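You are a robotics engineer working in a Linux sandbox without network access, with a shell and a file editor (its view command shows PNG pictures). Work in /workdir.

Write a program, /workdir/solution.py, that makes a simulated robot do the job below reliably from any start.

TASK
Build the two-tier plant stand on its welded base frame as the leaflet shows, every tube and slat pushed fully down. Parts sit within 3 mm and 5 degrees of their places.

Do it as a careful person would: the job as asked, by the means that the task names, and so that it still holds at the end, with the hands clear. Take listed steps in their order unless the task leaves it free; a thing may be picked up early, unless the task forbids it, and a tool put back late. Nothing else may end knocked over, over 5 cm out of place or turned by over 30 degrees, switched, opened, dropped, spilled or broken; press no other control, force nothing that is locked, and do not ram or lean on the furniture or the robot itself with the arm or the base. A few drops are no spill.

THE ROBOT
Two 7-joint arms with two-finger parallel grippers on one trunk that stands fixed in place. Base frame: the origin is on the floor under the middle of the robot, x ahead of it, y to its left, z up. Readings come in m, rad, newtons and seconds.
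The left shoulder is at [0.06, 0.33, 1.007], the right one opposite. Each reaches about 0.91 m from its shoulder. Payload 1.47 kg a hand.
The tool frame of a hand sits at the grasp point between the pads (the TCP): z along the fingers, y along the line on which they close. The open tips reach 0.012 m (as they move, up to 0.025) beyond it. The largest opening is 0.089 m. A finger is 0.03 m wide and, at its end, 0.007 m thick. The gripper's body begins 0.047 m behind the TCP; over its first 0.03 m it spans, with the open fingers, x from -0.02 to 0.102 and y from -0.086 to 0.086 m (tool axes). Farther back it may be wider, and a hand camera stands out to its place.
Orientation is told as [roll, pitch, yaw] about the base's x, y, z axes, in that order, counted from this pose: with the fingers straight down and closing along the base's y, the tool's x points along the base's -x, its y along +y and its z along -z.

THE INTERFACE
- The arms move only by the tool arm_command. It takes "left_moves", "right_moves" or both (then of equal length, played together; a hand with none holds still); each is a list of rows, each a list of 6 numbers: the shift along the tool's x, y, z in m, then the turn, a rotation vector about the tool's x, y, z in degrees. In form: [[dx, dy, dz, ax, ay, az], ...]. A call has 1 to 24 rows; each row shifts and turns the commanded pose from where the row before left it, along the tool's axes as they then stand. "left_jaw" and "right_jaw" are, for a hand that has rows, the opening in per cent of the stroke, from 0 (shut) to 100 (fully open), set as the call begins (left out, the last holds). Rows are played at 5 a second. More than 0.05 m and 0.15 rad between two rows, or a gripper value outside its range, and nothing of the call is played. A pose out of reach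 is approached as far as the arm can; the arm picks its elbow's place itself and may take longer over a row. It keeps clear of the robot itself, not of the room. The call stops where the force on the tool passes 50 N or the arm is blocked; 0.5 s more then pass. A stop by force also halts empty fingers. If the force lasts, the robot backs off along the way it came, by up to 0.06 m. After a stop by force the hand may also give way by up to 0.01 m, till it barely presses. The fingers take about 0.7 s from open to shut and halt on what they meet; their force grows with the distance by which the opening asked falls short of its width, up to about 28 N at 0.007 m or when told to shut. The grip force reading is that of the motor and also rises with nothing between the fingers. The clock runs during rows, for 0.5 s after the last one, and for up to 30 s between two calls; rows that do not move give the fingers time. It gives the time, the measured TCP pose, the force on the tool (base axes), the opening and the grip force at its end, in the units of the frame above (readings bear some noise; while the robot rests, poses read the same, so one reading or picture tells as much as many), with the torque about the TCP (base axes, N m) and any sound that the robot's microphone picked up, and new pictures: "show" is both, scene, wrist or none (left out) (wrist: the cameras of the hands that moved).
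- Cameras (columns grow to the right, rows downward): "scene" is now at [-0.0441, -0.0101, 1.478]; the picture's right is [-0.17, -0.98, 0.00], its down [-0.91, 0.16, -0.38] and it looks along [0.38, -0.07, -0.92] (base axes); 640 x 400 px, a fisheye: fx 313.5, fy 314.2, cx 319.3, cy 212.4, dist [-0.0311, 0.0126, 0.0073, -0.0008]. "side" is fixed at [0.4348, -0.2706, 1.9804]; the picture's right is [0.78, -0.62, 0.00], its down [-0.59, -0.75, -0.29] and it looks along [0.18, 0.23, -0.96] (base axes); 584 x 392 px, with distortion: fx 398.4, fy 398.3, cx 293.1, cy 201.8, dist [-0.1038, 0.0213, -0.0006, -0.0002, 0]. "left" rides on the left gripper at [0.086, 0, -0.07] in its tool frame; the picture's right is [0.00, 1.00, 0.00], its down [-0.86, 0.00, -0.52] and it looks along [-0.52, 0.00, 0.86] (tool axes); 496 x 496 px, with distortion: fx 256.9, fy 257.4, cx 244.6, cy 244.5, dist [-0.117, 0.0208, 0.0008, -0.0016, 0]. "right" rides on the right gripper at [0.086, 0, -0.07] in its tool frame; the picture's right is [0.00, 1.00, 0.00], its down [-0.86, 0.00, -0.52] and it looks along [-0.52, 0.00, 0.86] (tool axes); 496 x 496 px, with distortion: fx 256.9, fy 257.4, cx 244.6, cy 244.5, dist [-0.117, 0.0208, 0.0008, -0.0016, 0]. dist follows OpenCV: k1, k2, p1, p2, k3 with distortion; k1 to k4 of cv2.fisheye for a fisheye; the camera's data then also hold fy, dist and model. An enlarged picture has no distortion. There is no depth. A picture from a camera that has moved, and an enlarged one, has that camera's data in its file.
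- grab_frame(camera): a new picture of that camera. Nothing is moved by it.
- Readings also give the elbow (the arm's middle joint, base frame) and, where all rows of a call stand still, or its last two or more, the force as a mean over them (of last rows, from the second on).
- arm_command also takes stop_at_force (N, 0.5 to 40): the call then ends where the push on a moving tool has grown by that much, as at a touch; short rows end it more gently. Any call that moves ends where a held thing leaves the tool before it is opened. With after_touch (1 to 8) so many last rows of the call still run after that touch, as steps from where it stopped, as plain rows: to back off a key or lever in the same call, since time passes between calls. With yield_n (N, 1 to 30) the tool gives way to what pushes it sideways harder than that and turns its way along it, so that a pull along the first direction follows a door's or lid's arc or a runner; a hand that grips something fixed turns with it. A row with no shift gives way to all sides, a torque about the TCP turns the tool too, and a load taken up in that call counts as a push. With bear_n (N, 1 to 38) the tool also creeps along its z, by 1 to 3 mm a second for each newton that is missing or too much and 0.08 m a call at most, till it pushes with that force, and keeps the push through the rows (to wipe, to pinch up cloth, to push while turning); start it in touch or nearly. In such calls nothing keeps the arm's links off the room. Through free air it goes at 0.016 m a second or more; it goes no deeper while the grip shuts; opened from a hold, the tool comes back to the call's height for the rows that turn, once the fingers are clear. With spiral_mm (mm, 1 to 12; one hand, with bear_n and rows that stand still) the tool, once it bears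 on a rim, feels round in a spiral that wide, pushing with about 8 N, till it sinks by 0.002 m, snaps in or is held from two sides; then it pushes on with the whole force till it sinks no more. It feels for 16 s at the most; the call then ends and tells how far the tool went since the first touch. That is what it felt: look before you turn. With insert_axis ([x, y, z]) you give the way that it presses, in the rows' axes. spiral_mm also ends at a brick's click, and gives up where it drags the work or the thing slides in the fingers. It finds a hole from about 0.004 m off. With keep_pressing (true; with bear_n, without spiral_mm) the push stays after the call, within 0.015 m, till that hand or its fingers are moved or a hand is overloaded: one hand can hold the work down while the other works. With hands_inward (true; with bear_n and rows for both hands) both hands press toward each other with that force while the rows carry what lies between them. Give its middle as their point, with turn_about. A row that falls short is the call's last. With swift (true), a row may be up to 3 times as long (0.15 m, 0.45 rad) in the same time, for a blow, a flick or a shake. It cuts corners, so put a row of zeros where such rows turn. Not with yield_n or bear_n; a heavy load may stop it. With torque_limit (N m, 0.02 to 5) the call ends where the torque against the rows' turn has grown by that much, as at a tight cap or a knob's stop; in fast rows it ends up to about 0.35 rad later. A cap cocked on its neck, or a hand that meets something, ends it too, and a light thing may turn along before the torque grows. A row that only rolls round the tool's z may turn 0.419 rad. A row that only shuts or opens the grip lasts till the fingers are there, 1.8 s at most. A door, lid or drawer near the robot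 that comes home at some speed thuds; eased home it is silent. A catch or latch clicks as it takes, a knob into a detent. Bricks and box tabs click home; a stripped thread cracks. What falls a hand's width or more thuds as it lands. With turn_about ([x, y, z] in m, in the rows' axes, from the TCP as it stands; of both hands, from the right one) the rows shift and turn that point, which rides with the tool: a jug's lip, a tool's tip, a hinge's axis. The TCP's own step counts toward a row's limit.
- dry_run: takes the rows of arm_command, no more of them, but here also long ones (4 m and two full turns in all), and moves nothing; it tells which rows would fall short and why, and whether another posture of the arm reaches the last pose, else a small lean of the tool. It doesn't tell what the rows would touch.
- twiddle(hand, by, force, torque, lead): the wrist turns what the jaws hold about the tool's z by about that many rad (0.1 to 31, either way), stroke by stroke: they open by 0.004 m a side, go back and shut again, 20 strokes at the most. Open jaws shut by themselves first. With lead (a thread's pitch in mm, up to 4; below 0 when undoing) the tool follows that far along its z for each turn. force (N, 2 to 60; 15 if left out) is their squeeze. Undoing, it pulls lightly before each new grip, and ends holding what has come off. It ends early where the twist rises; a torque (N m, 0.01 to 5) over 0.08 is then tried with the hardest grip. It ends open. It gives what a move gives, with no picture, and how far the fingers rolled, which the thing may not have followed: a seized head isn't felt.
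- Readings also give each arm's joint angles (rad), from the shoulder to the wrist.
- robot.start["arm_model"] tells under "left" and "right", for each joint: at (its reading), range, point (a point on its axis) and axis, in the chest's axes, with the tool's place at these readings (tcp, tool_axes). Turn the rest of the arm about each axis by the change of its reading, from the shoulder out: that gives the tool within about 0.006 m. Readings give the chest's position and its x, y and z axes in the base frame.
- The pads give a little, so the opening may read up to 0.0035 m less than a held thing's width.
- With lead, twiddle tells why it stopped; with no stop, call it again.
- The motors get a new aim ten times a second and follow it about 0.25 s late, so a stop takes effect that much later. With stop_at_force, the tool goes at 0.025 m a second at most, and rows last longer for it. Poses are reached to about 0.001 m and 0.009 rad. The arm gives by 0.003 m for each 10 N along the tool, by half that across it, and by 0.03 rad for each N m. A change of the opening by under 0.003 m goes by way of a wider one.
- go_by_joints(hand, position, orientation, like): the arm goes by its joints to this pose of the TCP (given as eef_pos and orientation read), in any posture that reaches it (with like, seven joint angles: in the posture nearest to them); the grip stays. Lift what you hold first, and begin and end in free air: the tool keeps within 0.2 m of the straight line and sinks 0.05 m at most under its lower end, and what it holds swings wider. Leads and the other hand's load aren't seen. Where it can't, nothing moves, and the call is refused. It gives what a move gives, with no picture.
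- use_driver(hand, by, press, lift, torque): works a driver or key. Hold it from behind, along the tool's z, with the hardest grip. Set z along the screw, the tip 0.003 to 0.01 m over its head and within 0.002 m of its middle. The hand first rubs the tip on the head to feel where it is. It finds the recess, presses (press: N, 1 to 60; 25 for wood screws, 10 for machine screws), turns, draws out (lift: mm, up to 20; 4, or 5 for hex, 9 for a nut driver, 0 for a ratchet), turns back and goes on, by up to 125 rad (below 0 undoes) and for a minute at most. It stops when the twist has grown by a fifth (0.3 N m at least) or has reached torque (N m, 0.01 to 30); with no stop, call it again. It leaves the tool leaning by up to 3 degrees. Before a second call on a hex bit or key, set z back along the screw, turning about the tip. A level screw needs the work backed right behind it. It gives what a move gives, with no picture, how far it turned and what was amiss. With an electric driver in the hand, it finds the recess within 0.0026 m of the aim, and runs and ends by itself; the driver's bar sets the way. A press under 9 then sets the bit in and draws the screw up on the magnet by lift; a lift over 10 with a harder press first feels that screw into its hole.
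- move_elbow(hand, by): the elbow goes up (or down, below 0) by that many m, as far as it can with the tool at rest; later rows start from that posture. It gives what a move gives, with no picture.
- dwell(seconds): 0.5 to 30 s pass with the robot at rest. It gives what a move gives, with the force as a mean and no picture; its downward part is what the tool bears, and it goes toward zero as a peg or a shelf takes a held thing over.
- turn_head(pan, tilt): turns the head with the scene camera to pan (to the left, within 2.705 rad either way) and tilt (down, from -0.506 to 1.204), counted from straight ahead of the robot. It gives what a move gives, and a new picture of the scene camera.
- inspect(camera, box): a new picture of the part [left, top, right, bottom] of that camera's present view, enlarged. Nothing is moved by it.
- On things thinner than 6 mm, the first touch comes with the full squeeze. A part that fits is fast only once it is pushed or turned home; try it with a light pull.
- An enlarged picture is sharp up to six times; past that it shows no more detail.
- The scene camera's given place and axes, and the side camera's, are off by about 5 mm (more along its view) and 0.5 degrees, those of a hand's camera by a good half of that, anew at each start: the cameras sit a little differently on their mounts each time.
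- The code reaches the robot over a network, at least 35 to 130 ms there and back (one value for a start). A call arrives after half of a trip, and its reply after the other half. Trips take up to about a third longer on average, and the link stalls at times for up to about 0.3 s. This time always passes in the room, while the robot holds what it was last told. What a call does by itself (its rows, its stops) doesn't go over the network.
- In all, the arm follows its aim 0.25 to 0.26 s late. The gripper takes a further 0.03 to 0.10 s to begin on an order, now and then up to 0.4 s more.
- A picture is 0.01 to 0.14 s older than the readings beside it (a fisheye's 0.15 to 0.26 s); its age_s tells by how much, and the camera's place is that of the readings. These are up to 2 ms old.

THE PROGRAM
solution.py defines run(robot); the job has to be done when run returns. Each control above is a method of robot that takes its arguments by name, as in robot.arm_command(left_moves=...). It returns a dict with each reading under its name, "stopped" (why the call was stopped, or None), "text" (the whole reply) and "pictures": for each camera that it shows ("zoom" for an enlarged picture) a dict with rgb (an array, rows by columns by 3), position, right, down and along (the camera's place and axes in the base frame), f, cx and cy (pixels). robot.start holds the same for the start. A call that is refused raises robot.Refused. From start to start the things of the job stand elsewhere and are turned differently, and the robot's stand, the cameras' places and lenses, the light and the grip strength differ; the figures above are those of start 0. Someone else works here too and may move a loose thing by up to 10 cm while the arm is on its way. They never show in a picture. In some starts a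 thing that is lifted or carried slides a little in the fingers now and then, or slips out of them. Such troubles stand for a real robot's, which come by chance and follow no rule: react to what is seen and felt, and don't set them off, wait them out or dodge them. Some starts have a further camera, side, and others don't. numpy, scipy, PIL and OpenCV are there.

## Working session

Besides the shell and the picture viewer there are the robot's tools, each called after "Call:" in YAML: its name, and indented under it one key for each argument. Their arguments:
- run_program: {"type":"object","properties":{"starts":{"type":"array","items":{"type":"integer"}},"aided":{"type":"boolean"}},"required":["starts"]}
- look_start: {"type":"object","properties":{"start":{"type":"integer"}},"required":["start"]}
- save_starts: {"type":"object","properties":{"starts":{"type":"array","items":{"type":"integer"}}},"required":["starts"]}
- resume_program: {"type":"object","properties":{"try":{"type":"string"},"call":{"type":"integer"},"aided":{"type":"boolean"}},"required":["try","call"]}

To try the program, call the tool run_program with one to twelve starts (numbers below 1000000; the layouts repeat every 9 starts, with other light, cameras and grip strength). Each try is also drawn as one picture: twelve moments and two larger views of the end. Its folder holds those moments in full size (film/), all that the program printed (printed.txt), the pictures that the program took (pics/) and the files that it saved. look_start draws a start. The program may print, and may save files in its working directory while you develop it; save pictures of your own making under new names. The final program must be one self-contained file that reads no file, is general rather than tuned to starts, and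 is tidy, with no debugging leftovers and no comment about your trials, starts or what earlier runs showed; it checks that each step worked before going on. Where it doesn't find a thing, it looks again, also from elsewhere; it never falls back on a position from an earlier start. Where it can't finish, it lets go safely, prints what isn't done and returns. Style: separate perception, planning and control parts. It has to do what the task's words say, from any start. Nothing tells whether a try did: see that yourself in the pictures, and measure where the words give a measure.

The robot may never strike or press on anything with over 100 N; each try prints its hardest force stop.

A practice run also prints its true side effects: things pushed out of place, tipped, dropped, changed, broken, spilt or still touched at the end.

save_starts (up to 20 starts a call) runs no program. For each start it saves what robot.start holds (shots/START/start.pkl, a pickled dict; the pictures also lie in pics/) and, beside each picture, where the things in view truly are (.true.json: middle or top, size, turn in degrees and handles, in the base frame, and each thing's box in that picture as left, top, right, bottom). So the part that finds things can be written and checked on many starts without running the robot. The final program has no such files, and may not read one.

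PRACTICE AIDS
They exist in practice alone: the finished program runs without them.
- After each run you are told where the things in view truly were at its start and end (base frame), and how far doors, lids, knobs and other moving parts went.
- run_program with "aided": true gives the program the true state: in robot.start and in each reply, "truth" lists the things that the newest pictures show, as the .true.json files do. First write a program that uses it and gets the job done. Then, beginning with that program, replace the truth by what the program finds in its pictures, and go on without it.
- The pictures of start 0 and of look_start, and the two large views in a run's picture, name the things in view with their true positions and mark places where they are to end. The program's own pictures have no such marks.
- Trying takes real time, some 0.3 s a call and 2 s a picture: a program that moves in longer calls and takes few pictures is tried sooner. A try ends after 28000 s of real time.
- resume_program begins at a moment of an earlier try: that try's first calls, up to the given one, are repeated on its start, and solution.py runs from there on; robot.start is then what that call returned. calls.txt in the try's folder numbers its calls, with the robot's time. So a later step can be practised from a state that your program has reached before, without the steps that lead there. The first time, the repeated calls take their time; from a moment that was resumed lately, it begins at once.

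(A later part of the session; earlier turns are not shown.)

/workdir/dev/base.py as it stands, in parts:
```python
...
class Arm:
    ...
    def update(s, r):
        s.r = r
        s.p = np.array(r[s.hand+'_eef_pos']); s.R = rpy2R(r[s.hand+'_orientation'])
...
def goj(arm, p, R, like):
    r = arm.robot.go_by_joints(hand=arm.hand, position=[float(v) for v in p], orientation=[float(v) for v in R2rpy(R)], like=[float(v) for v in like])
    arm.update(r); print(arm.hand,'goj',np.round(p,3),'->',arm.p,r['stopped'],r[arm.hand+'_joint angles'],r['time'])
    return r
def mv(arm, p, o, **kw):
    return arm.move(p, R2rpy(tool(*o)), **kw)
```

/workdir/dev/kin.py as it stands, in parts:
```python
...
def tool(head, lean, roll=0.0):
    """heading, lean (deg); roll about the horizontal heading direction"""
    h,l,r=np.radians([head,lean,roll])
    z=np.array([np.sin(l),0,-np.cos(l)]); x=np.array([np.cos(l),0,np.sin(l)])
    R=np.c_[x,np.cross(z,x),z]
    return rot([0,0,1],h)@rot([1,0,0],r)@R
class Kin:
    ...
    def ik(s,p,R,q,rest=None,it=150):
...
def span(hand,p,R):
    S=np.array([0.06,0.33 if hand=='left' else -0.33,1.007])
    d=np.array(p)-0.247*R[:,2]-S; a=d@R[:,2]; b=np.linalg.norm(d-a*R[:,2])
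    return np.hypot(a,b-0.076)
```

Call:
run_program:
  starts: [2]
  aided: true

```text
start 2: the program ran to its end; ended at 44 s after 29 calls; force stops 1, the hardest at 50 N; side effects: none; picture: runs/003_start2/film.png
truly, at the start (base frame, m): upright tube middle [0.565, -0.207, 0.808], turned -91.0 degrees; upright tube middle [0.564, -0.271, 0.808], turned -91.0 degrees; upright tube middle [0.617, -0.208, 0.808], turned -91.0 degrees; upright tube middle [0.616, -0.272, 0.808], turned -91.0 degrees; top rail middle [0.733, -0.211, 0.776], turned -91.0 degrees; top rail middle [0.732, -0.275, 0.776], turned -91.0 degrees; wooden slat middle [0.758, 0.172, 0.747], turned -12.0 degrees; wooden slat middle [0.753, 0.245, 0.747], turned -1.0 degrees; wooden slat middle [0.717, 0.315, 0.747], turned -6.0 degrees; wooden slat middle [0.75, 0.379, 0.747], turned -3.0 degrees; wooden slat middle [0.707, 0.446, 0.747], turned -8.0 degrees; wooden slat middle [0.795, -0.345, 0.747], turned -1.0 degrees; wooden slat middle [0.644, -0.426, 0.747], turned 9.0 degrees; workshop door middle [0.0, -0.727, 1.023], turned to 0.0 degrees (shut 0.0, open 95.0)
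truly, at the end (base frame, m): upright tube middle [0.565, -0.207, 0.808], turned -91.0 degrees; upright tube middle [0.564, -0.271, 0.808], turned -91.0 degrees; upright tube middle [0.617, -0.208, 0.808], turned -91.0 degrees; upright tube middle [0.616, -0.272, 0.808], turned -91.0 degrees; top rail middle [0.733, -0.211, 0.776], turned -91.0 degrees; top rail middle [0.732, -0.275, 0.776], turned -91.0 degrees; wooden slat middle [0.758, 0.172, 0.747], turned -12.0 degrees; wooden slat middle [0.753, 0.245, 0.747], turned -1.0 degrees; wooden slat middle [0.717, 0.315, 0.747], turned -6.0 degrees; wooden slat middle [0.75, 0.379, 0.747], turned -3.0 degrees; wooden slat middle [0.707, 0.446, 0.747], turned -8.0 degrees; wooden slat middle [0.795, -0.345, 0.747], turned -1.0 degrees; wooden slat middle [0.644, -0.426, 0.747], turned 9.0 degrees; welded base frame middle [0.745, 0.0, 0.764], turned -90.0 degrees; wooden parts holder middle [0.686, -0.242, 0.751], turned -91.0 degrees; plant stand leaflet middle [1.019, -0.092, 0.873], turned -91.0 degrees
truly, parts that move: workshop door turns from 0 (shut) to 95 (open) degrees: 0 at the start, 0 to 0 on the way, 0 at the end
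; the commanded pose is now the measured one [1.1, 0.8, -0.5] [-0.899, 0.709, 0.754, 1.635, 0.789, 0.867, -1.876] [0.2246, -0.4819, 1.2057] 30.3
right to [ 0.72 -0.38  0.95] [ 0.     1.047 -2.094] -> [ 0.7183 -0.3686  0.948 ] [-0.017, 1.052, -2.096] stopped in row 1 (right hand): the arm was blocked; the commanded pose is now the measured one [-0.5, 0.7, 0.8] [-0.888, 0.707, 0.747, 1.609, 0.764, 0.895, -1.854] [0.2275, -0.477, 1.2027] 31.7
left to [0.73 0.   0.85] [0.    0.524 3.142] -> [ 7.300e-01 -1.000e-04  8.511e-01] [0.0, 0.523, -3.138] None [0.4, 0.8, -0.1] [0.424, 0.808, 0.101, 1.368, -0.592, 0.569, 0.92] [0.2844, 0.2255, 1.1735] 33.9
left to [0.73  0.    0.772] [0.    0.524 3.142] -> [7.301e-01 3.000e-04 7.709e-01] [0.0, 0.523, -3.138] None [0.1, -0.5, 0.6] [0.459, 0.951, 0.033, 1.349, -0.634, 0.443, 0.998] [0.2996, 0.2068, 1.1324] 38.4
left to [0.68  0.    0.772] [0.    0.524 3.142] -> [0.6844 0.002  0.7774] [0.005, 0.534, 3.141] None [5.6, -0.1, 4.0] [0.531, 0.806, -0.038, 1.59, -0.698, 0.346, 1.124] [0.2735, 0.2039, 1.1728] 41.1
time: 41.1
left_eef_pos: [0.6844, 0.002, 0.7774]
left_orientation: [0.005, 0.534, 3.141]
left_force: [5.6, -0.1, 4.0]
left_moment: [0.0, -0.06, -0.04]
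left_grip_width: 0.0
left_finger_force: 21.6
left_joint angles: [0.531, 0.806, -0.038, 1.59, -0.698, 0.346, 1.124]
left_elbow: [0.2735, 0.2039, 1.1728]
right_eef_pos: [0.7178, -0.3683, 0.9476]
right_orientation: [-0.022, 1.052, -2.099]
right_force: [-1.0, -0.4, 0.1]
right_moment: [-0.01, 0.02, 0.01]
right_grip_width: 0.0886
right_finger_force: 0.0
right_joint angles: [-0.888, 0.707, 0.747, 1.609, 0.764, 0.899, -1.854]
right_elbow: [0.2275, -0.477, 1.2027]
left joints allow a turn about the tool's z of: [4.363, -2.967]
the right wrist leant on something, up to 7 N
chest position: [0.0, 0.0002, 1.0071]
chest axes: [[1.0, 0.0, -0.0001], [0.0, 1.0, -0.0002], [0.0001, 0.0002, 1.0]]
head pan, tilt: [-0.075, 0.84]
stops so far: 3
left to [0.72  0.    0.772] [0.    0.524 3.142] -> [ 0.6929 -0.0018  0.7686] [-0.007, 0.515, 3.135] stopped in row 1 (left hand): the force on the tool passed its limit at 50 N (the readings are from after the stop); the commanded pose is now the measured one [-0.2, 0.2, 1.6] [0.515, 0.857, -0.012, 1.52, -0.672, 0.387, 1.082] [0.2841, 0.2039, 1.1588] 42.1
left to [0.72 0.   0.9 ] [0.    0.524 3.142] -> [7.196e-01 9.000e-04 9.002e-01] [0.002, 0.525, 3.14] None [0.3, 0.6, 0.3] [0.433, 0.703, 0.103, 1.407, -0.536, 0.628, 0.867] [0.2681, 0.2304, 1.195] 43.7
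```

```bash
cd /workdir; cat runs/003_start2/printed.txt | grep -E "^(left|right) (to|goj)|^\[" | cut -c1-330; python3 -c "
import pickle, numpy as np, cv2
d=pickle.load(open('runs/003_start2/explore.pkl','rb'))
def M(ks,fn):
    ims=[cv2.resize(list(d[k]['pictures'].values())[0]['rgb'],(496,496)) for k in ks]
    g=np.vstack([np.hstack(ims[i*3:i*3+3]) for i in range(len(ks)//3)])
    cv2.imwrite(fn,g[...,::-1])
M(['a','b','b1','b2','b3','d','d1','d2','g'],'/tmp/m.png')
M(['c','c1','c2','e','e1','e2','f','f1','f2'],'/tmp/m2.png')
"
```

```text
[ 0.01831062 -0.09367873  0.04181736  2.25928106 -0.06081227  0.45373144
left goj [0.6 0.3 1. ] -> [0.6003 0.2999 1.0005] None [-0.101, -0.094, 0.162, 2.255, -0.04, 0.463, 0.091] 3.5
[ 0.01843642 -0.09370926  0.04182278  2.25924179 -0.06056281  0.45391292
right goj [ 0.6 -0.3  1. ] -> [ 0.5996 -0.2994  0.9999] None [-0.024, -0.094, 0.086, 2.258, -0.044, 0.456, 0.096] 6.9
left to [0.75 0.3  0.95] [0.    0.541 3.142] -> [0.7508 0.2994 0.9507] [0.0, 0.545, 3.141] None [0.1, 2.4, 0.2] [-0.068, 0.442, 0.129, 1.724, -0.169, 0.44, 0.166] [0.2325, 0.3374, 1.2515] 9.1
left to [0.75 0.   0.92] [0.    0.785 3.142] -> [0.7482 0.0029 0.9199] [0.011, 0.784, -3.131] None [0.6, 0.6, 0.5] [0.702, 0.71, -0.302, 1.491, -0.583, 0.319, 1.044] [0.244, 0.1935, 1.1955] 12.1
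left to [0.82 0.   0.95] [3.142 1.396 0.   ] -> [ 0.8213 -0.0036  0.9512] [-3.121, 1.4, 0.019] None [-0.4, 0.5, 0.4] [1.124, 1.962, -1.934, 1.325, -0.168, -0.093, 2.229] [0.2235, 0.1006, 0.9093] 14.8
left to [0.7  0.1  0.95] [0.    0.785 3.142] -> [0.7006 0.0991 0.9479] [0.0, 0.789, -3.138] None [1.0, 0.9, 0.3] [0.614, 0.401, -0.309, 1.878, -0.833, 0.197, 1.145] [0.1986, 0.2495, 1.2571] 18.2
left to [0.72 0.18 0.8 ] [-0.     1.222  2.094] -> [0.7205 0.1816 0.8012] [0.003, 1.222, 2.093] None [-0.4, -0.6, 0.0] [0.089, 1.408, -0.525, 0.988, -1.138, -1.326, 0.937] [0.3583, 0.3308, 1.0093] 21.5
left to [0.7  0.1  0.95] [0.    0.785 3.142] -> [0.7    0.101  0.9502] [0.007, 0.785, -3.137] None [0.5, 0.8, 1.2] [0.456, 0.384, -0.136, 1.868, -0.937, 0.237, 1.201] [0.2038, 0.268, 1.258] 25.1
right to [ 0.65 -0.24  0.95] [0.    0.541 3.142] -> [ 0.652 -0.241  0.952] [0.007, 0.539, 3.14] None [-0.1, -0.2, -0.4] [0.037, 0.155, 0.119, 2.114, -0.298, 0.354, 0.405] [0.1595, -0.3215, 1.2918] 26.3
right to [ 0.72 -0.38  0.95] [ 0.     1.047 -2.094] -> [ 0.7177 -0.3739  0.9504] [-0.011, 1.04, -2.124] stopped in row 9 (right hand): the arm was blocked; the commanded pose is now the measured one [-0.3, -0.6, 0.3] [-0.897, 0.681, 0.747, 1.635, 0.78, 0.866, -1.847] [0.2227, -0.4756, 1.209] 29.3
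right to [ 0.72 -0.36  0.8 ] [-0.     1.396 -1.92 ] -> [ 0.7172 -0.3698  0.9408] [-0.019, 1.061, -2.117] stopped in row 2 (right hand): the arm was blocked; the commanded pose is now the measured one [1.1, 0.8, -0.5] [-0.899, 0.709, 0.754, 1.635, 0.789, 0.867, -1.876] [0.2246, -0.4819, 1.2057] 30.3
right to [ 0.72 -0.38  0.95] [ 0.     1.047 -2.094] -> [ 0.7183 -0.3686  0.948 ] [-0.017, 1.052, -2.096] stopped in row 1 (right hand): the arm was blocked; the commanded pose is now the measured one [-0.5, 0.7, 0.8] [-0.888, 0.707, 0.747, 1.609, 0.764, 0.895, -1.854] [0.2275, -0.477, 1.2027] 31.7
left to [0.73 0.   0.85] [0.    0.524 3.142] -> [ 7.300e-01 -1.000e-04  8.511e-01] [0.0, 0.523, -3.138] None [0.4, 0.8, -0.1] [0.424, 0.808, 0.101, 1.368, -0.592, 0.569, 0.92] [0.2844, 0.2255, 1.1735] 33.9
left to [0.73  0.    0.772] [0.    0.524 3.142] -> [7.301e-01 3.000e-04 7.709e-01] [0.0, 0.523, -3.138] None [0.1, -0.5, 0.6] [0.459, 0.951, 0.033, 1.349, -0.634, 0.443, 0.998] [0.2996, 0.2068, 1.1324] 38.4
left to [0.68  0.    0.772] [0.    0.524 3.142] -> [0.6844 0.002  0.7774] [0.005, 0.534, 3.141] None [5.6, -0.1, 4.0] [0.531, 0.806, -0.038, 1.59, -0.698, 0.346, 1.124] [0.2735, 0.2039, 1.1728] 41.1
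left to [0.72  0.    0.772] [0.    0.524 3.142] -> [ 0.6929 -0.0018  0.7686] [-0.007, 0.515, 3.135] stopped in row 1 (left hand): the force on the tool passed its limit at 50 N (the readings are from after the stop); the commanded pose is now the measured one [-0.2, 0.2, 1.6] [0.515, 0.857, -0.012, 1.52, -0.672, 0.387, 1.082] [0
left to [0.72 0.   0.9 ] [0.    0.524 3.142] -> [7.196e-01 9.000e-04 9.002e-01] [0.002, 0.525, 3.14] None [0.3, 0.6, 0.3] [0.433, 0.703, 0.103, 1.407, -0.536, 0.628, 0.867] [0.2681, 0.2304, 1.195] 43.7
```

View /tmp/m.png

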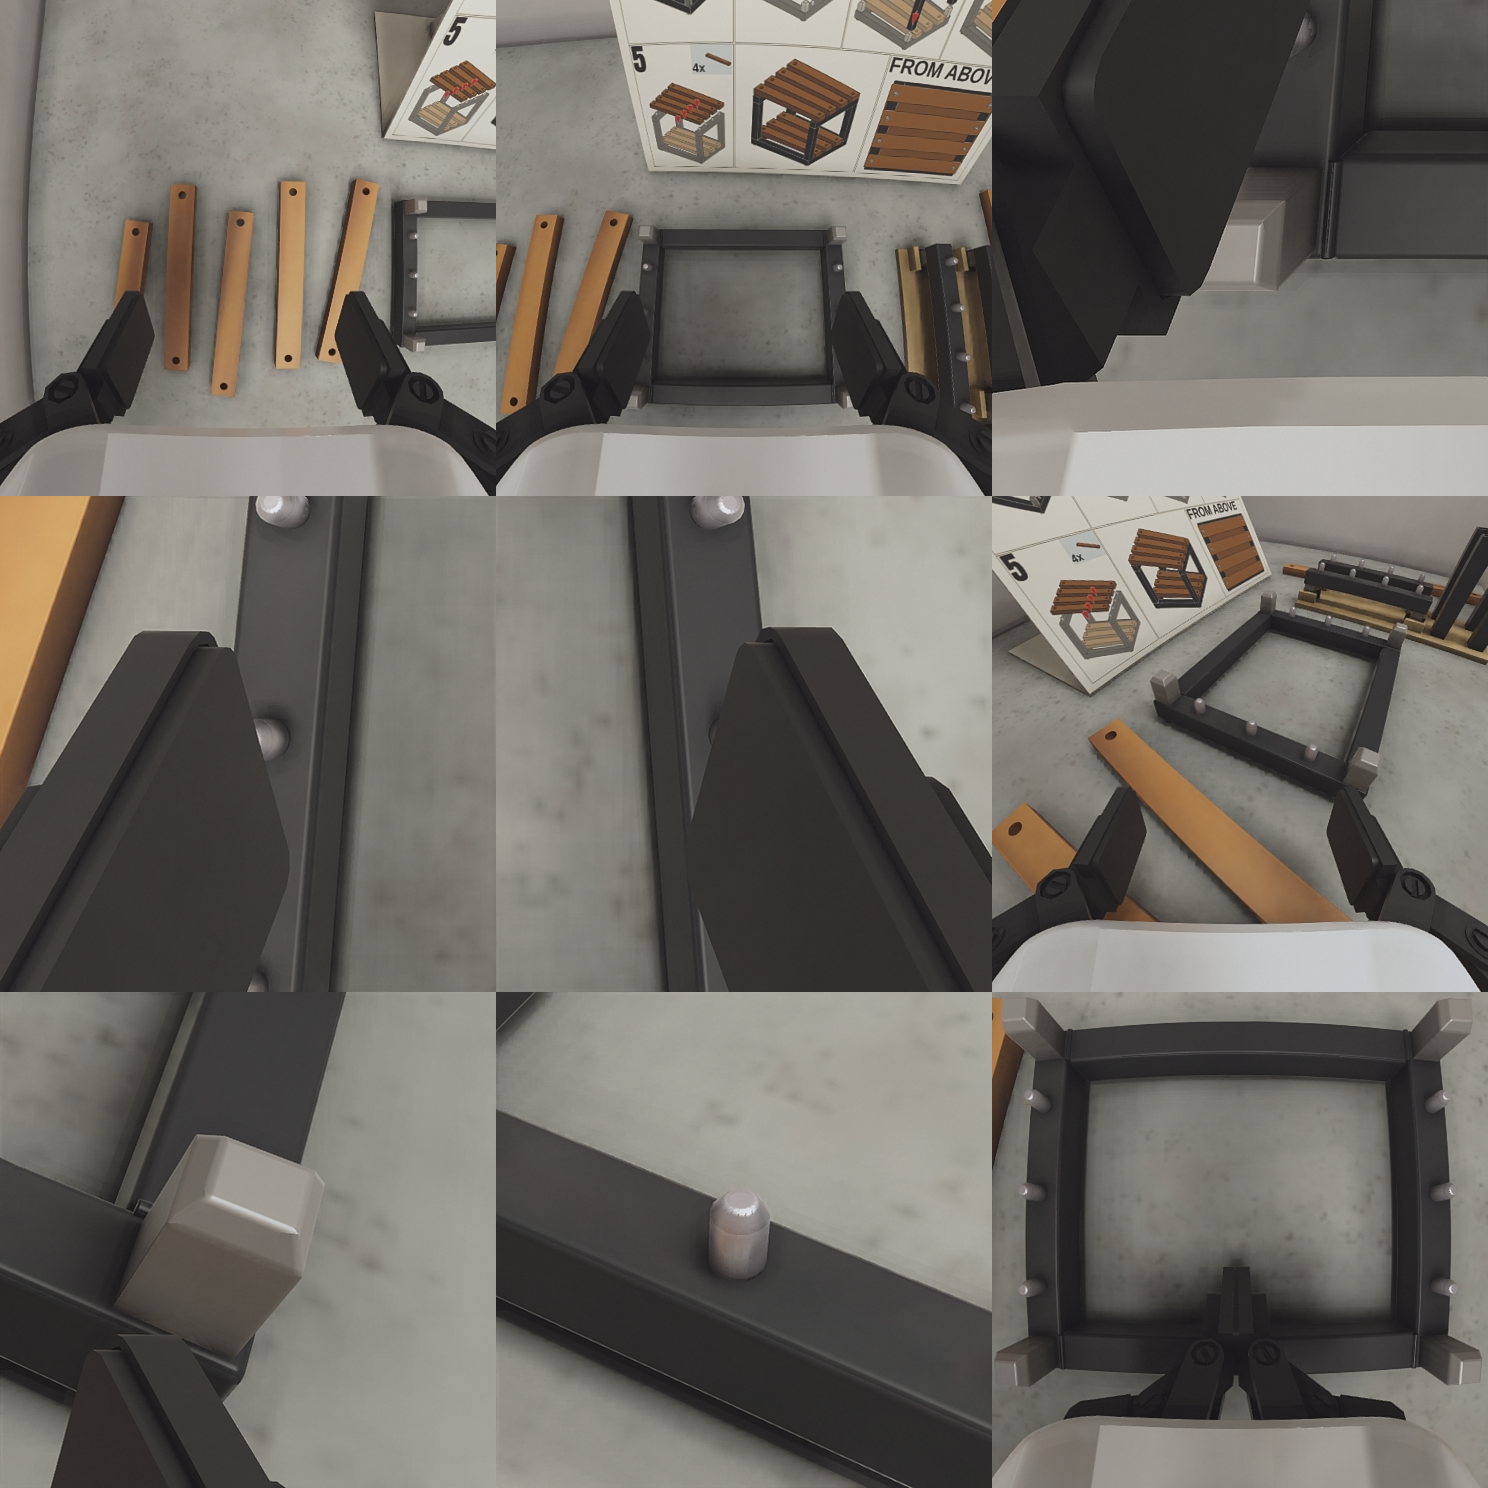

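View /tmp/m2.png

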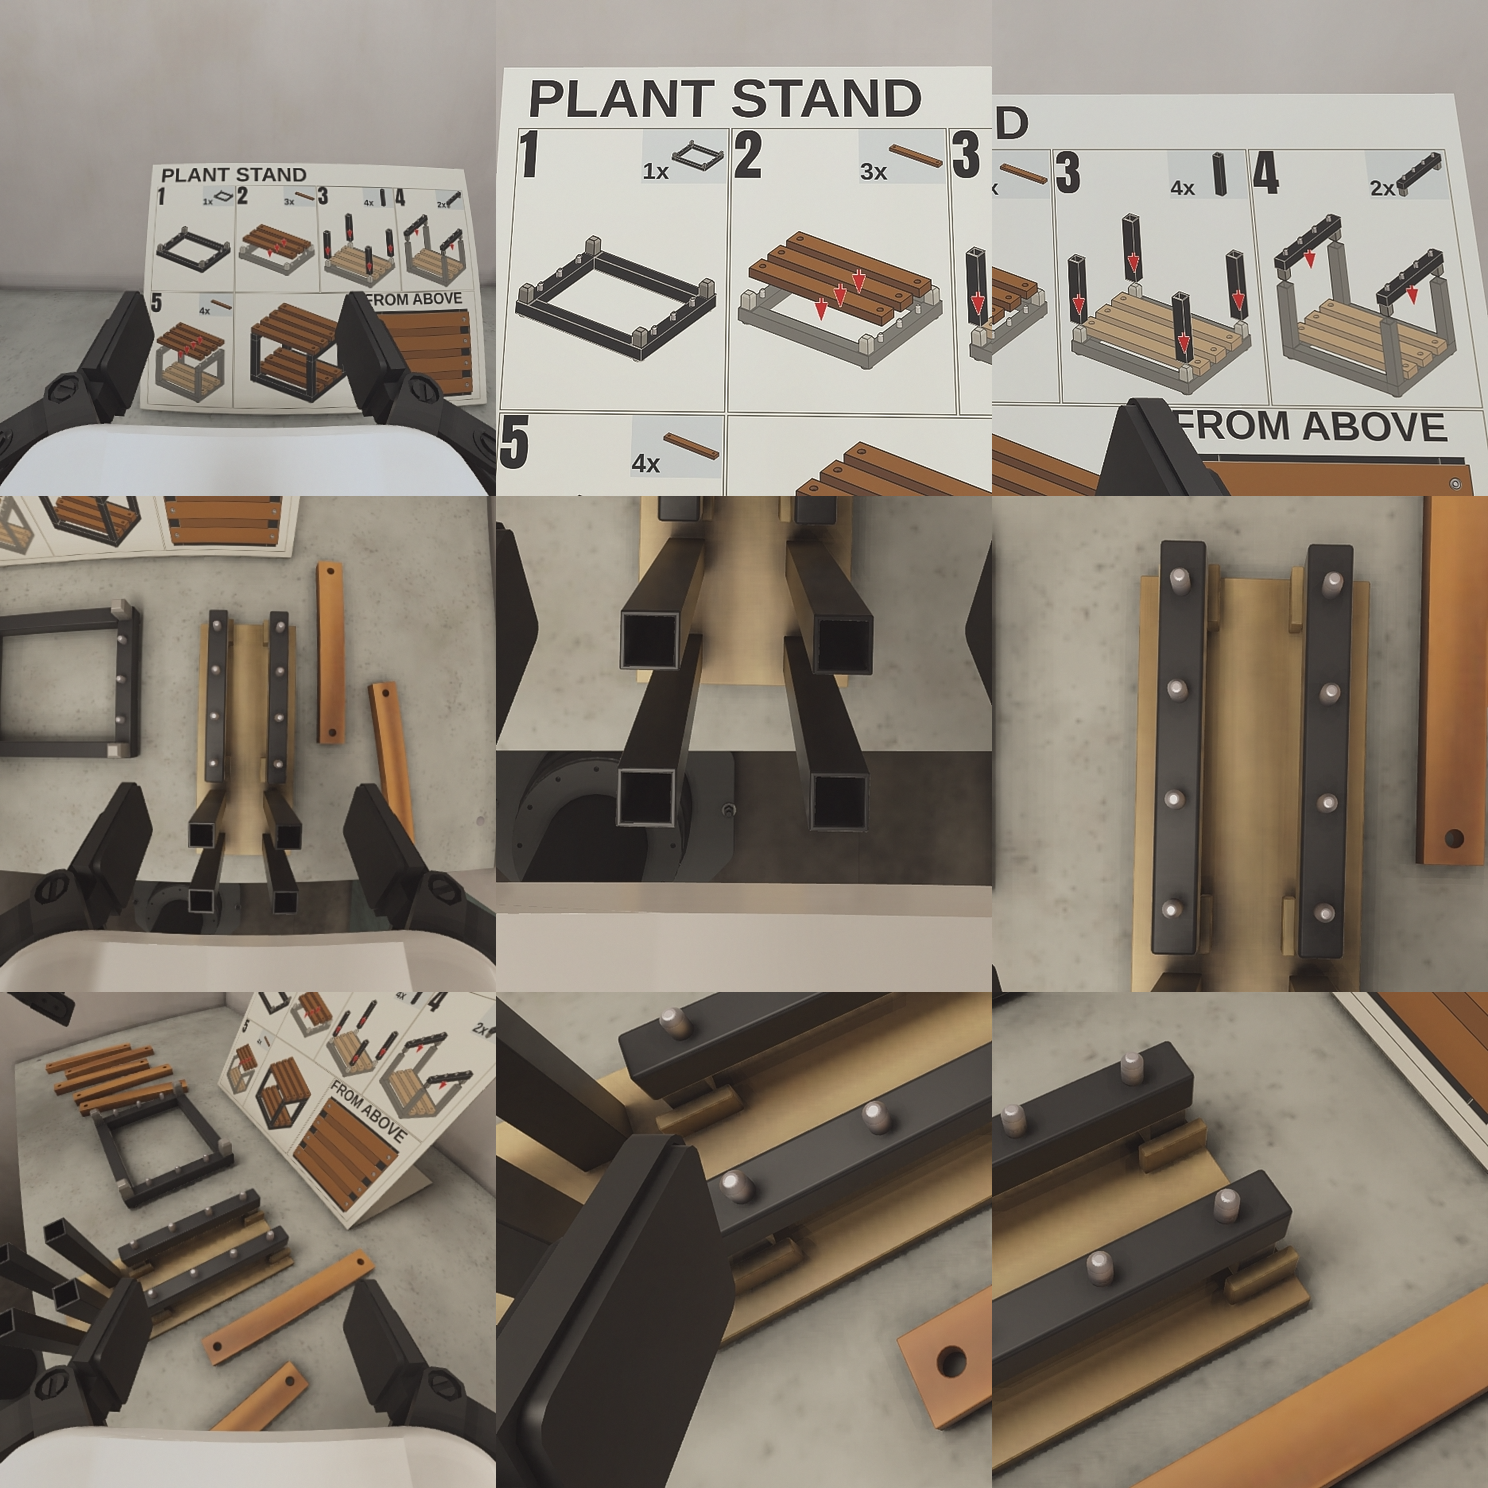

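```bash
cd /workdir
cat > dev/cam.py <<'EOF'
import numpy as np, cv2
def proj(pic, P):
    P=np.asarray(P,float); d=P-pic['position']
    X,Y,Z=d@pic['right'],d@pic['down'],d@pic['along']
    Z=np.where(Z<1e-3,1e-3,Z); x,y=X/Z,Y/Z
    m=pic.get('model'); 
    if m=='fisheye':
        r=np.hypot(x,y)+1e-12; t=np.arctan(r); k=pic['dist']; td=t*(1+k[0]*t**2+k[1]*t**4+k[2]*t**6+k[3]*t**8); x,y=x*td/r,y*td/r
    elif m=='radial':
        k1,k2,p1,p2,k3=pic['dist']; r2=x*x+y*y; g=1+k1*r2+k2*r2*r2+k3*r2**3
        x,y=x*g+2*p1*x*y+p2*(r2+2*x*x), y*g+p1*(r2+2*y*y)+2*p2*x*y
    return np.stack([pic['f']*x+pic['cx'],pic.get('fy',pic['f'])*y+pic['cy']],-1)
def ortho(pic,z,x0=0.4,x1=1.3,y0=-0.8,y1=0.8,res=0.0025):
    X,Y=np.meshgrid(np.arange(x1,x0,-res),np.arange(y1,y0,-res),indexing='ij')
    uv=proj(pic,np.stack([X,Y,X*0+z],-1)).astype(np.float32)
    return cv2.remap(pic['rgb'],uv[...,0],uv[...,1],cv2.INTER_LINEAR)
EOF
python3 -c "
import sys; sys.path.insert(0,'dev')
from cam import *
import pickle
ims=[]
for s in range(9):
    d=pickle.load(open(f'shots/{s}/start.pkl','rb'))
    o=ortho(d['pictures']['side'],0.74)
    for y in (-0.6,0.6): c=int((0.8-y)/0.0025); o[::4,c]=(255,0,0)
    for x in (0.5,): c=int((1.3-x)/0.0025); o[c,::4]=(255,0,0)
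    ims.append(o)
g=np.vstack([np.hstack(ims[i*3:i*3+3]) for i in range(3)])
cv2.imwrite('/tmp/m.png',g[...,::-1])
"
```

```text
(no output)
```

View /tmp/m.png

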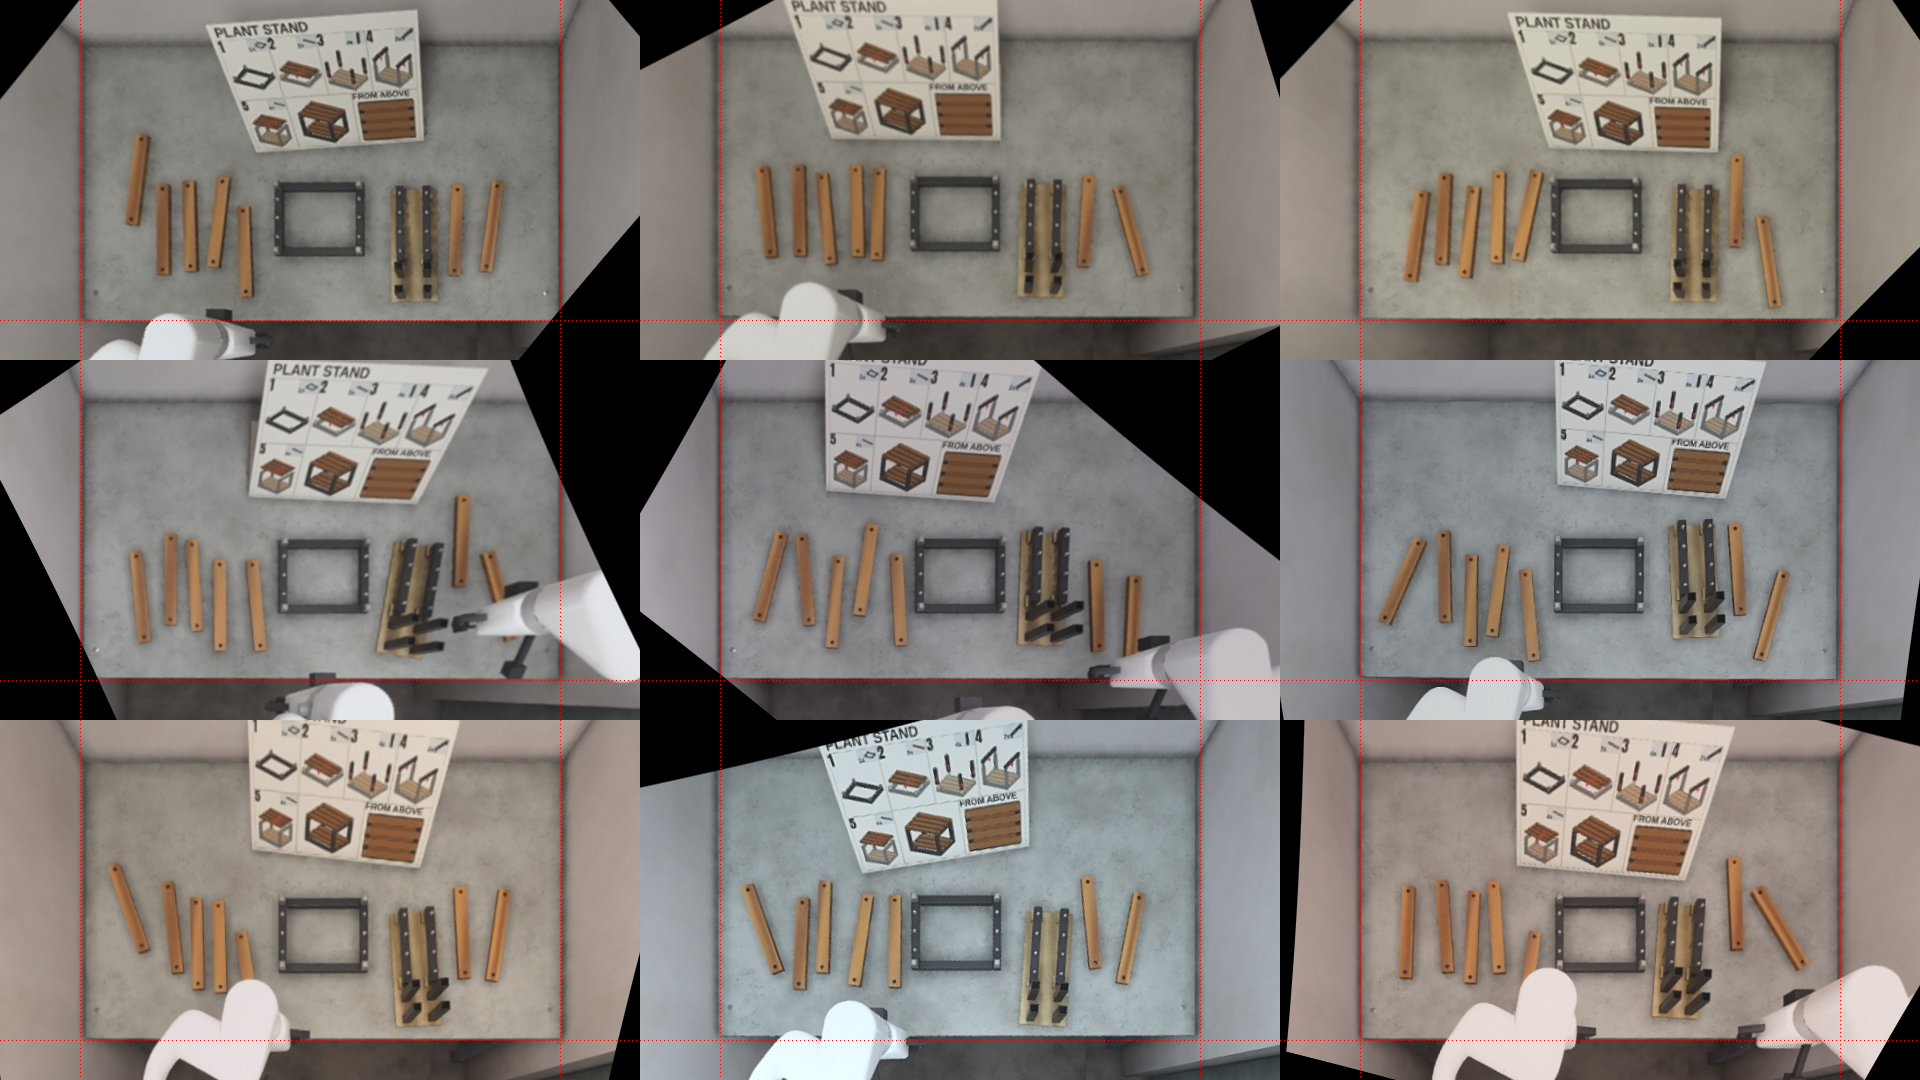

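```bash
cd /workdir
cat >> dev/base.py <<'EOF'
def settle(arm,p,o,n=3):
    R=tool(*o)
    for i in range(n):
        e=np.linalg.norm(arm.p-p); a=np.linalg.norm(Rot.from_matrix(arm.R.T@R).as_rotvec())
        if e<0.0004 and a<0.003: break
        mv(arm,p,o)
def zoom(robot, arm, out, name, pt, half):
    pic = arm.r['pictures'][arm.hand]
    uv = np.clip(proj(pic,pt), half, 495-half)
    out[name] = robot.inspect(camera=arm.hand, box=[int(uv[0]-half),int(uv[1]-half),int(uv[0]+half),int(uv[1]+half)])
def snap(robot, arm, out, name):
    r = robot.arm_command(**{arm.hand+'_moves':[[0]*6]*2}, show='wrist'); arm.update(r); out[name]=r; return r
def ready(robot):
    L, Rr = Arm(robot,'left'), Arm(robot,'right')
    rest=[0,0.3,0,1.9,0,0.8,0]
    for A,sg in ((L,1),(Rr,-1)):
        K=Kin(robot.start,A.hand); p=np.array([0.6,0.3*sg,1.0]); R=tool(0,30)
        q,e=K.ik(p,R,rest); goj(A,p,R,q)
    return L,Rr
EOF
cat dev/base.py dev/kin.py dev/cam.py > solution.py; cat >> solution.py <<'EOF'
def run(robot):
    out = {}
    try: go(robot,out)
    finally: pickle.dump(out, open('explore.pkl','wb'))
def go(robot,out):
    L,Rr=ready(robot)
    for A,sg in ((L,1),(Rr,-1)):
        views=[([0.70,0.0,0.9],(0,30)),([0.70,0.08*sg,0.88],(-60*sg,35)),([0.70,0.06*sg,0.88],(-100*sg,20)),([0.68,0.0,0.86],(0,65)),([0.72,0.04*sg,0.86],(-70*sg,70)),([0.68,-0.04*sg,0.9],(25*sg,45))]
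        mv(A,[0.68,0.1*sg,1.0],(0,30),jaw=0)
        for i,(p,o) in enumerate(views):
            if sg<0 and i==4: p=[0.72,0.0,0.92]; o=(70,55)
            mv(A,p,o); snap(robot,A,out,A.hand[0]+str(i))
            if sg>0 and i in (0,4):
                zoom(robot,A,out,'lz%da'%i,[0.835,-0.1,0.775],45); zoom(robot,A,out,'lz%db'%i,[0.755,-0.1,0.775],45)
                zoom(robot,A,out,'lz%dc'%i,[0.755,0,0.76],150)
        mv(A,[0.68,0.1*sg,1.0],(0,30)); mv(A,[0.6,0.3*sg,1.0],(0,30))
    for i,(p,o) in enumerate([([0.62,-0.24,0.95],(0,30)),([0.55,-0.24,0.92],(0,60)),([0.68,-0.28,0.93],(50,40)),([0.68,-0.2,0.93],(-50,45))]):
        mv(Rr,p,o); snap(robot,Rr,out,'h%d'%i)
        zoom(robot,Rr,out,'hz%da'%i,[0.733,-0.24,0.79],110); zoom(robot,Rr,out,'hz%db'%i,[0.59,-0.24,0.85],110)
    mv(Rr,[0.6,-0.3,1.0],(0,30))
    # finger tip length
    for lean in (0,35):
      for jaw in (0,25,35,45,100):
        mv(L,[0.57,0.0,0.80],(0,lean),jaw=jaw); mv(L,[0.57,0.0,0.775],(0,lean))
        r=mv(L,[0.57,0.0,0.74],(0,lean),stop_at_force=4,step=0.002); print('TOUCH',lean,jaw,r['left_grip_width'],L.p,r['left_force'])
    mv(L,[0.6,0.0,0.85],(0,35),jaw=45)
    mv(L,[0.675,0.0,0.85],(-90,30)); mv(L,[0.675,0.0,0.80],(-90,30)); settle(L,[0.675,0.0,0.80],(-90,30))
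    mv(L,[0.675,0.0,0.77],(-90,30),stop_at_force=5)
    r=mv(L,L.p,(-90,30),jaw=0); r=snap(robot,L,out,'grip'); print(r['text'])
    for x in (0.65,0.62,0.59,0.57):
        r=mv(L,[x,0.0,0.77],(-90,30),step=0.008)
    mv(L,L.p,(-90,30),jaw=45); mv(L,[0.58,0,0.88],(-90,30)); snap(robot,L,out,'dragged')
    print([t for t in L.r['truth'] if 'frame' in t['name']])
EOF
```

```text
(no output)
```

Call:
run_program:
  starts: [2]
  aided: true

```text
start 2: the program ran to its end; ended at 156 s after 98 calls; force stops 0; side effects: none; picture: runs/004_start2/film.png
truly, at the start (base frame, m): upright tube middle [0.565, -0.207, 0.808], turned -91.0 degrees; upright tube middle [0.564, -0.271, 0.808], turned -91.0 degrees; upright tube middle [0.617, -0.208, 0.808], turned -91.0 degrees; upright tube middle [0.616, -0.272, 0.808], turned -91.0 degrees; top rail middle [0.733, -0.211, 0.776], turned -91.0 degrees; top rail middle [0.732, -0.275, 0.776], turned -91.0 degrees; wooden slat middle [0.758, 0.172, 0.747], turned -12.0 degrees; wooden slat middle [0.753, 0.245, 0.747], turned -1.0 degrees; wooden slat middle [0.717, 0.315, 0.747], turned -6.0 degrees; wooden slat middle [0.75, 0.379, 0.747], turned -3.0 degrees; wooden slat middle [0.707, 0.446, 0.747], turned -8.0 degrees; wooden slat middle [0.795, -0.345, 0.747], turned -1.0 degrees; wooden slat middle [0.644, -0.426, 0.747], turned 9.0 degrees; workshop door middle [0.0, -0.727, 1.023], turned to 0.0 degrees (shut 0.0, open 95.0)
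truly, at the end (base frame, m): upright tube middle [0.565, -0.207, 0.808], turned -91.0 degrees; upright tube middle [0.564, -0.271, 0.808], turned -91.0 degrees; upright tube middle [0.617, -0.208, 0.808], turned -91.0 degrees; upright tube middle [0.616, -0.272, 0.808], turned -91.0 degrees; top rail middle [0.733, -0.211, 0.776], turned -91.0 degrees; top rail middle [0.732, -0.275, 0.776], turned -91.0 degrees; wooden slat middle [0.758, 0.172, 0.747], turned -12.0 degrees; wooden slat middle [0.753, 0.245, 0.747], turned -1.0 degrees; wooden slat middle [0.717, 0.315, 0.747], turned -6.0 degrees; wooden slat middle [0.75, 0.379, 0.747], turned -3.0 degrees; wooden slat middle [0.707, 0.446, 0.747], turned -8.0 degrees; wooden slat middle [0.795, -0.345, 0.747], turned -1.0 degrees; wooden slat middle [0.644, -0.426, 0.747], turned 9.0 degrees; welded base frame middle [0.651, -0.002, 0.764], turned -90.0 degrees; wooden parts holder middle [0.686, -0.242, 0.751], turned -91.0 degrees; plant stand leaflet middle [1.019, -0.092, 0.873], turned -91.0 degrees
truly, parts that move: workshop door turns from 0 (shut) to 95 (open) degrees: 0 at the start, 0 to 0 on the way, 0 at the end
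 [0.2919, 0.1995, 1.1354] 143.2
left to [0.6753 0.0008 0.7712] [0.    0.524 1.571] -> [0.6751 0.0013 0.7713] [0.003, 0.527, 1.569] None [-0.5, 1.5, -0.7] [0.567, 0.948, -0.302, 1.307, 0.967, 0.935, -1.775] [0.2956, 0.1975, 1.1372] 144.6
time: 145.7
left_eef_pos: [0.6751, 0.0013, 0.7713]
left_orientation: [0.003, 0.527, 1.569]
left_force: [-2.1, 0.4, 0.6]
left_mean force: [-0.71, 0.47, 0.14]
left_moment: [-0.19, 0.04, -0.07]
left_grip_width: 0.02
left_finger_force: 27.4
left_joint angles: [0.567, 0.948, -0.302, 1.307, 0.967, 0.935, -1.773]
left_elbow: [0.2956, 0.1975, 1.1372]
right_eef_pos: [0.599, -0.2989, 1.0011]
right_orientation: [0.0, 0.527, -3.14]
right_force: [0.1, 0.1, 0.0]
right_mean force: [0.02, 0.03, -0.38]
right_moment: [0.0, 0.0, 0.02]
right_grip_width: 0.0
right_finger_force: 19.5
right_joint angles: [0.97, 1.065, -1.792, 1.719, -1.714, -1.337, 2.279]
right_elbow: [0.2439, -0.1517, 1.1591]
left joints allow a turn about the tool's z of: [2.094, -4.887]
chest position: [-0.0001, -0.0, 1.0071]
chest axes: [[1.0, 0.0, 0.0], [0.0, 1.0, 0.0], [0.0, 0.0, 1.0]]
head pan, tilt: [-0.075, 0.84]
left to [0.65 0.   0.77] [0.    0.524 1.571] -> [6.533e-01 3.000e-04 7.711e-01] [-0.009, 0.525, 1.567] None [4.4, 0.1, -0.1] [0.6, 0.873, -0.291, 1.44, 0.984, 0.871, -1.812] [0.2827, 0.1961, 1.1586] 147.1
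left to [0.62 0.   0.77] [0.    0.524 1.571] -> [ 6.188e-01 -6.000e-04  7.714e-01] [-0.009, 0.52, 1.565] None [4.3, -0.1, 1.4] [0.641, 0.773, -0.276, 1.609, 1.004, 0.798, -1.848] [0.2629, 0.1966, 1.182] 148.8
left to [0.59 0.   0.77] [0.    0.524 1.571] -> [ 0.5922 -0.      0.7714] [-0.007, 0.527, 1.566] None [5.3, -0.6, 3.4] [0.684, 0.705, -0.288, 1.73, 1.056, 0.759, -1.897] [0.2477, 0.1953, 1.1974] 150.2
left to [0.57 0.   0.77] [0.    0.524 1.571] -> [ 5.705e-01 -2.000e-04  7.715e-01] [-0.003, 0.527, 1.571] None [5.3, 0.3, 6.2] [0.703, 0.654, -0.274, 1.813, 1.073, 0.721, -1.915] [0.2339, 0.2, 1.208] 151.5
left to [ 5.705e-01 -2.000e-04  7.715e-01] [0.    0.524 1.571] -> [ 0.566  -0.0011  0.7685] [0.016, 0.52, 1.578] None [0.2, -0.1, 4.0] [0.705, 0.656, -0.272, 1.815, 1.059, 0.73, -1.897] [0.2365, 0.2016, 1.2083] 153.2
left to [0.58 0.   0.88] [0.    0.524 1.571] -> [0.5785 0.     0.8789] [0.007, 0.518, 1.578] None [0.6, -0.5, 0.1] [0.726, 0.475, -0.339, 1.778, 0.857, 0.874, -1.684] [0.2083, 0.224, 1.2454] 154.7
[{'name': 'welded base frame', 'centre': [0.651, -0.002, 0.764], 'size': [0.22, 0.18, 0.048], 'yaw': -90.0, 'tilt': 0, 'foot_top_z': [0.74, 0.788]}]
```

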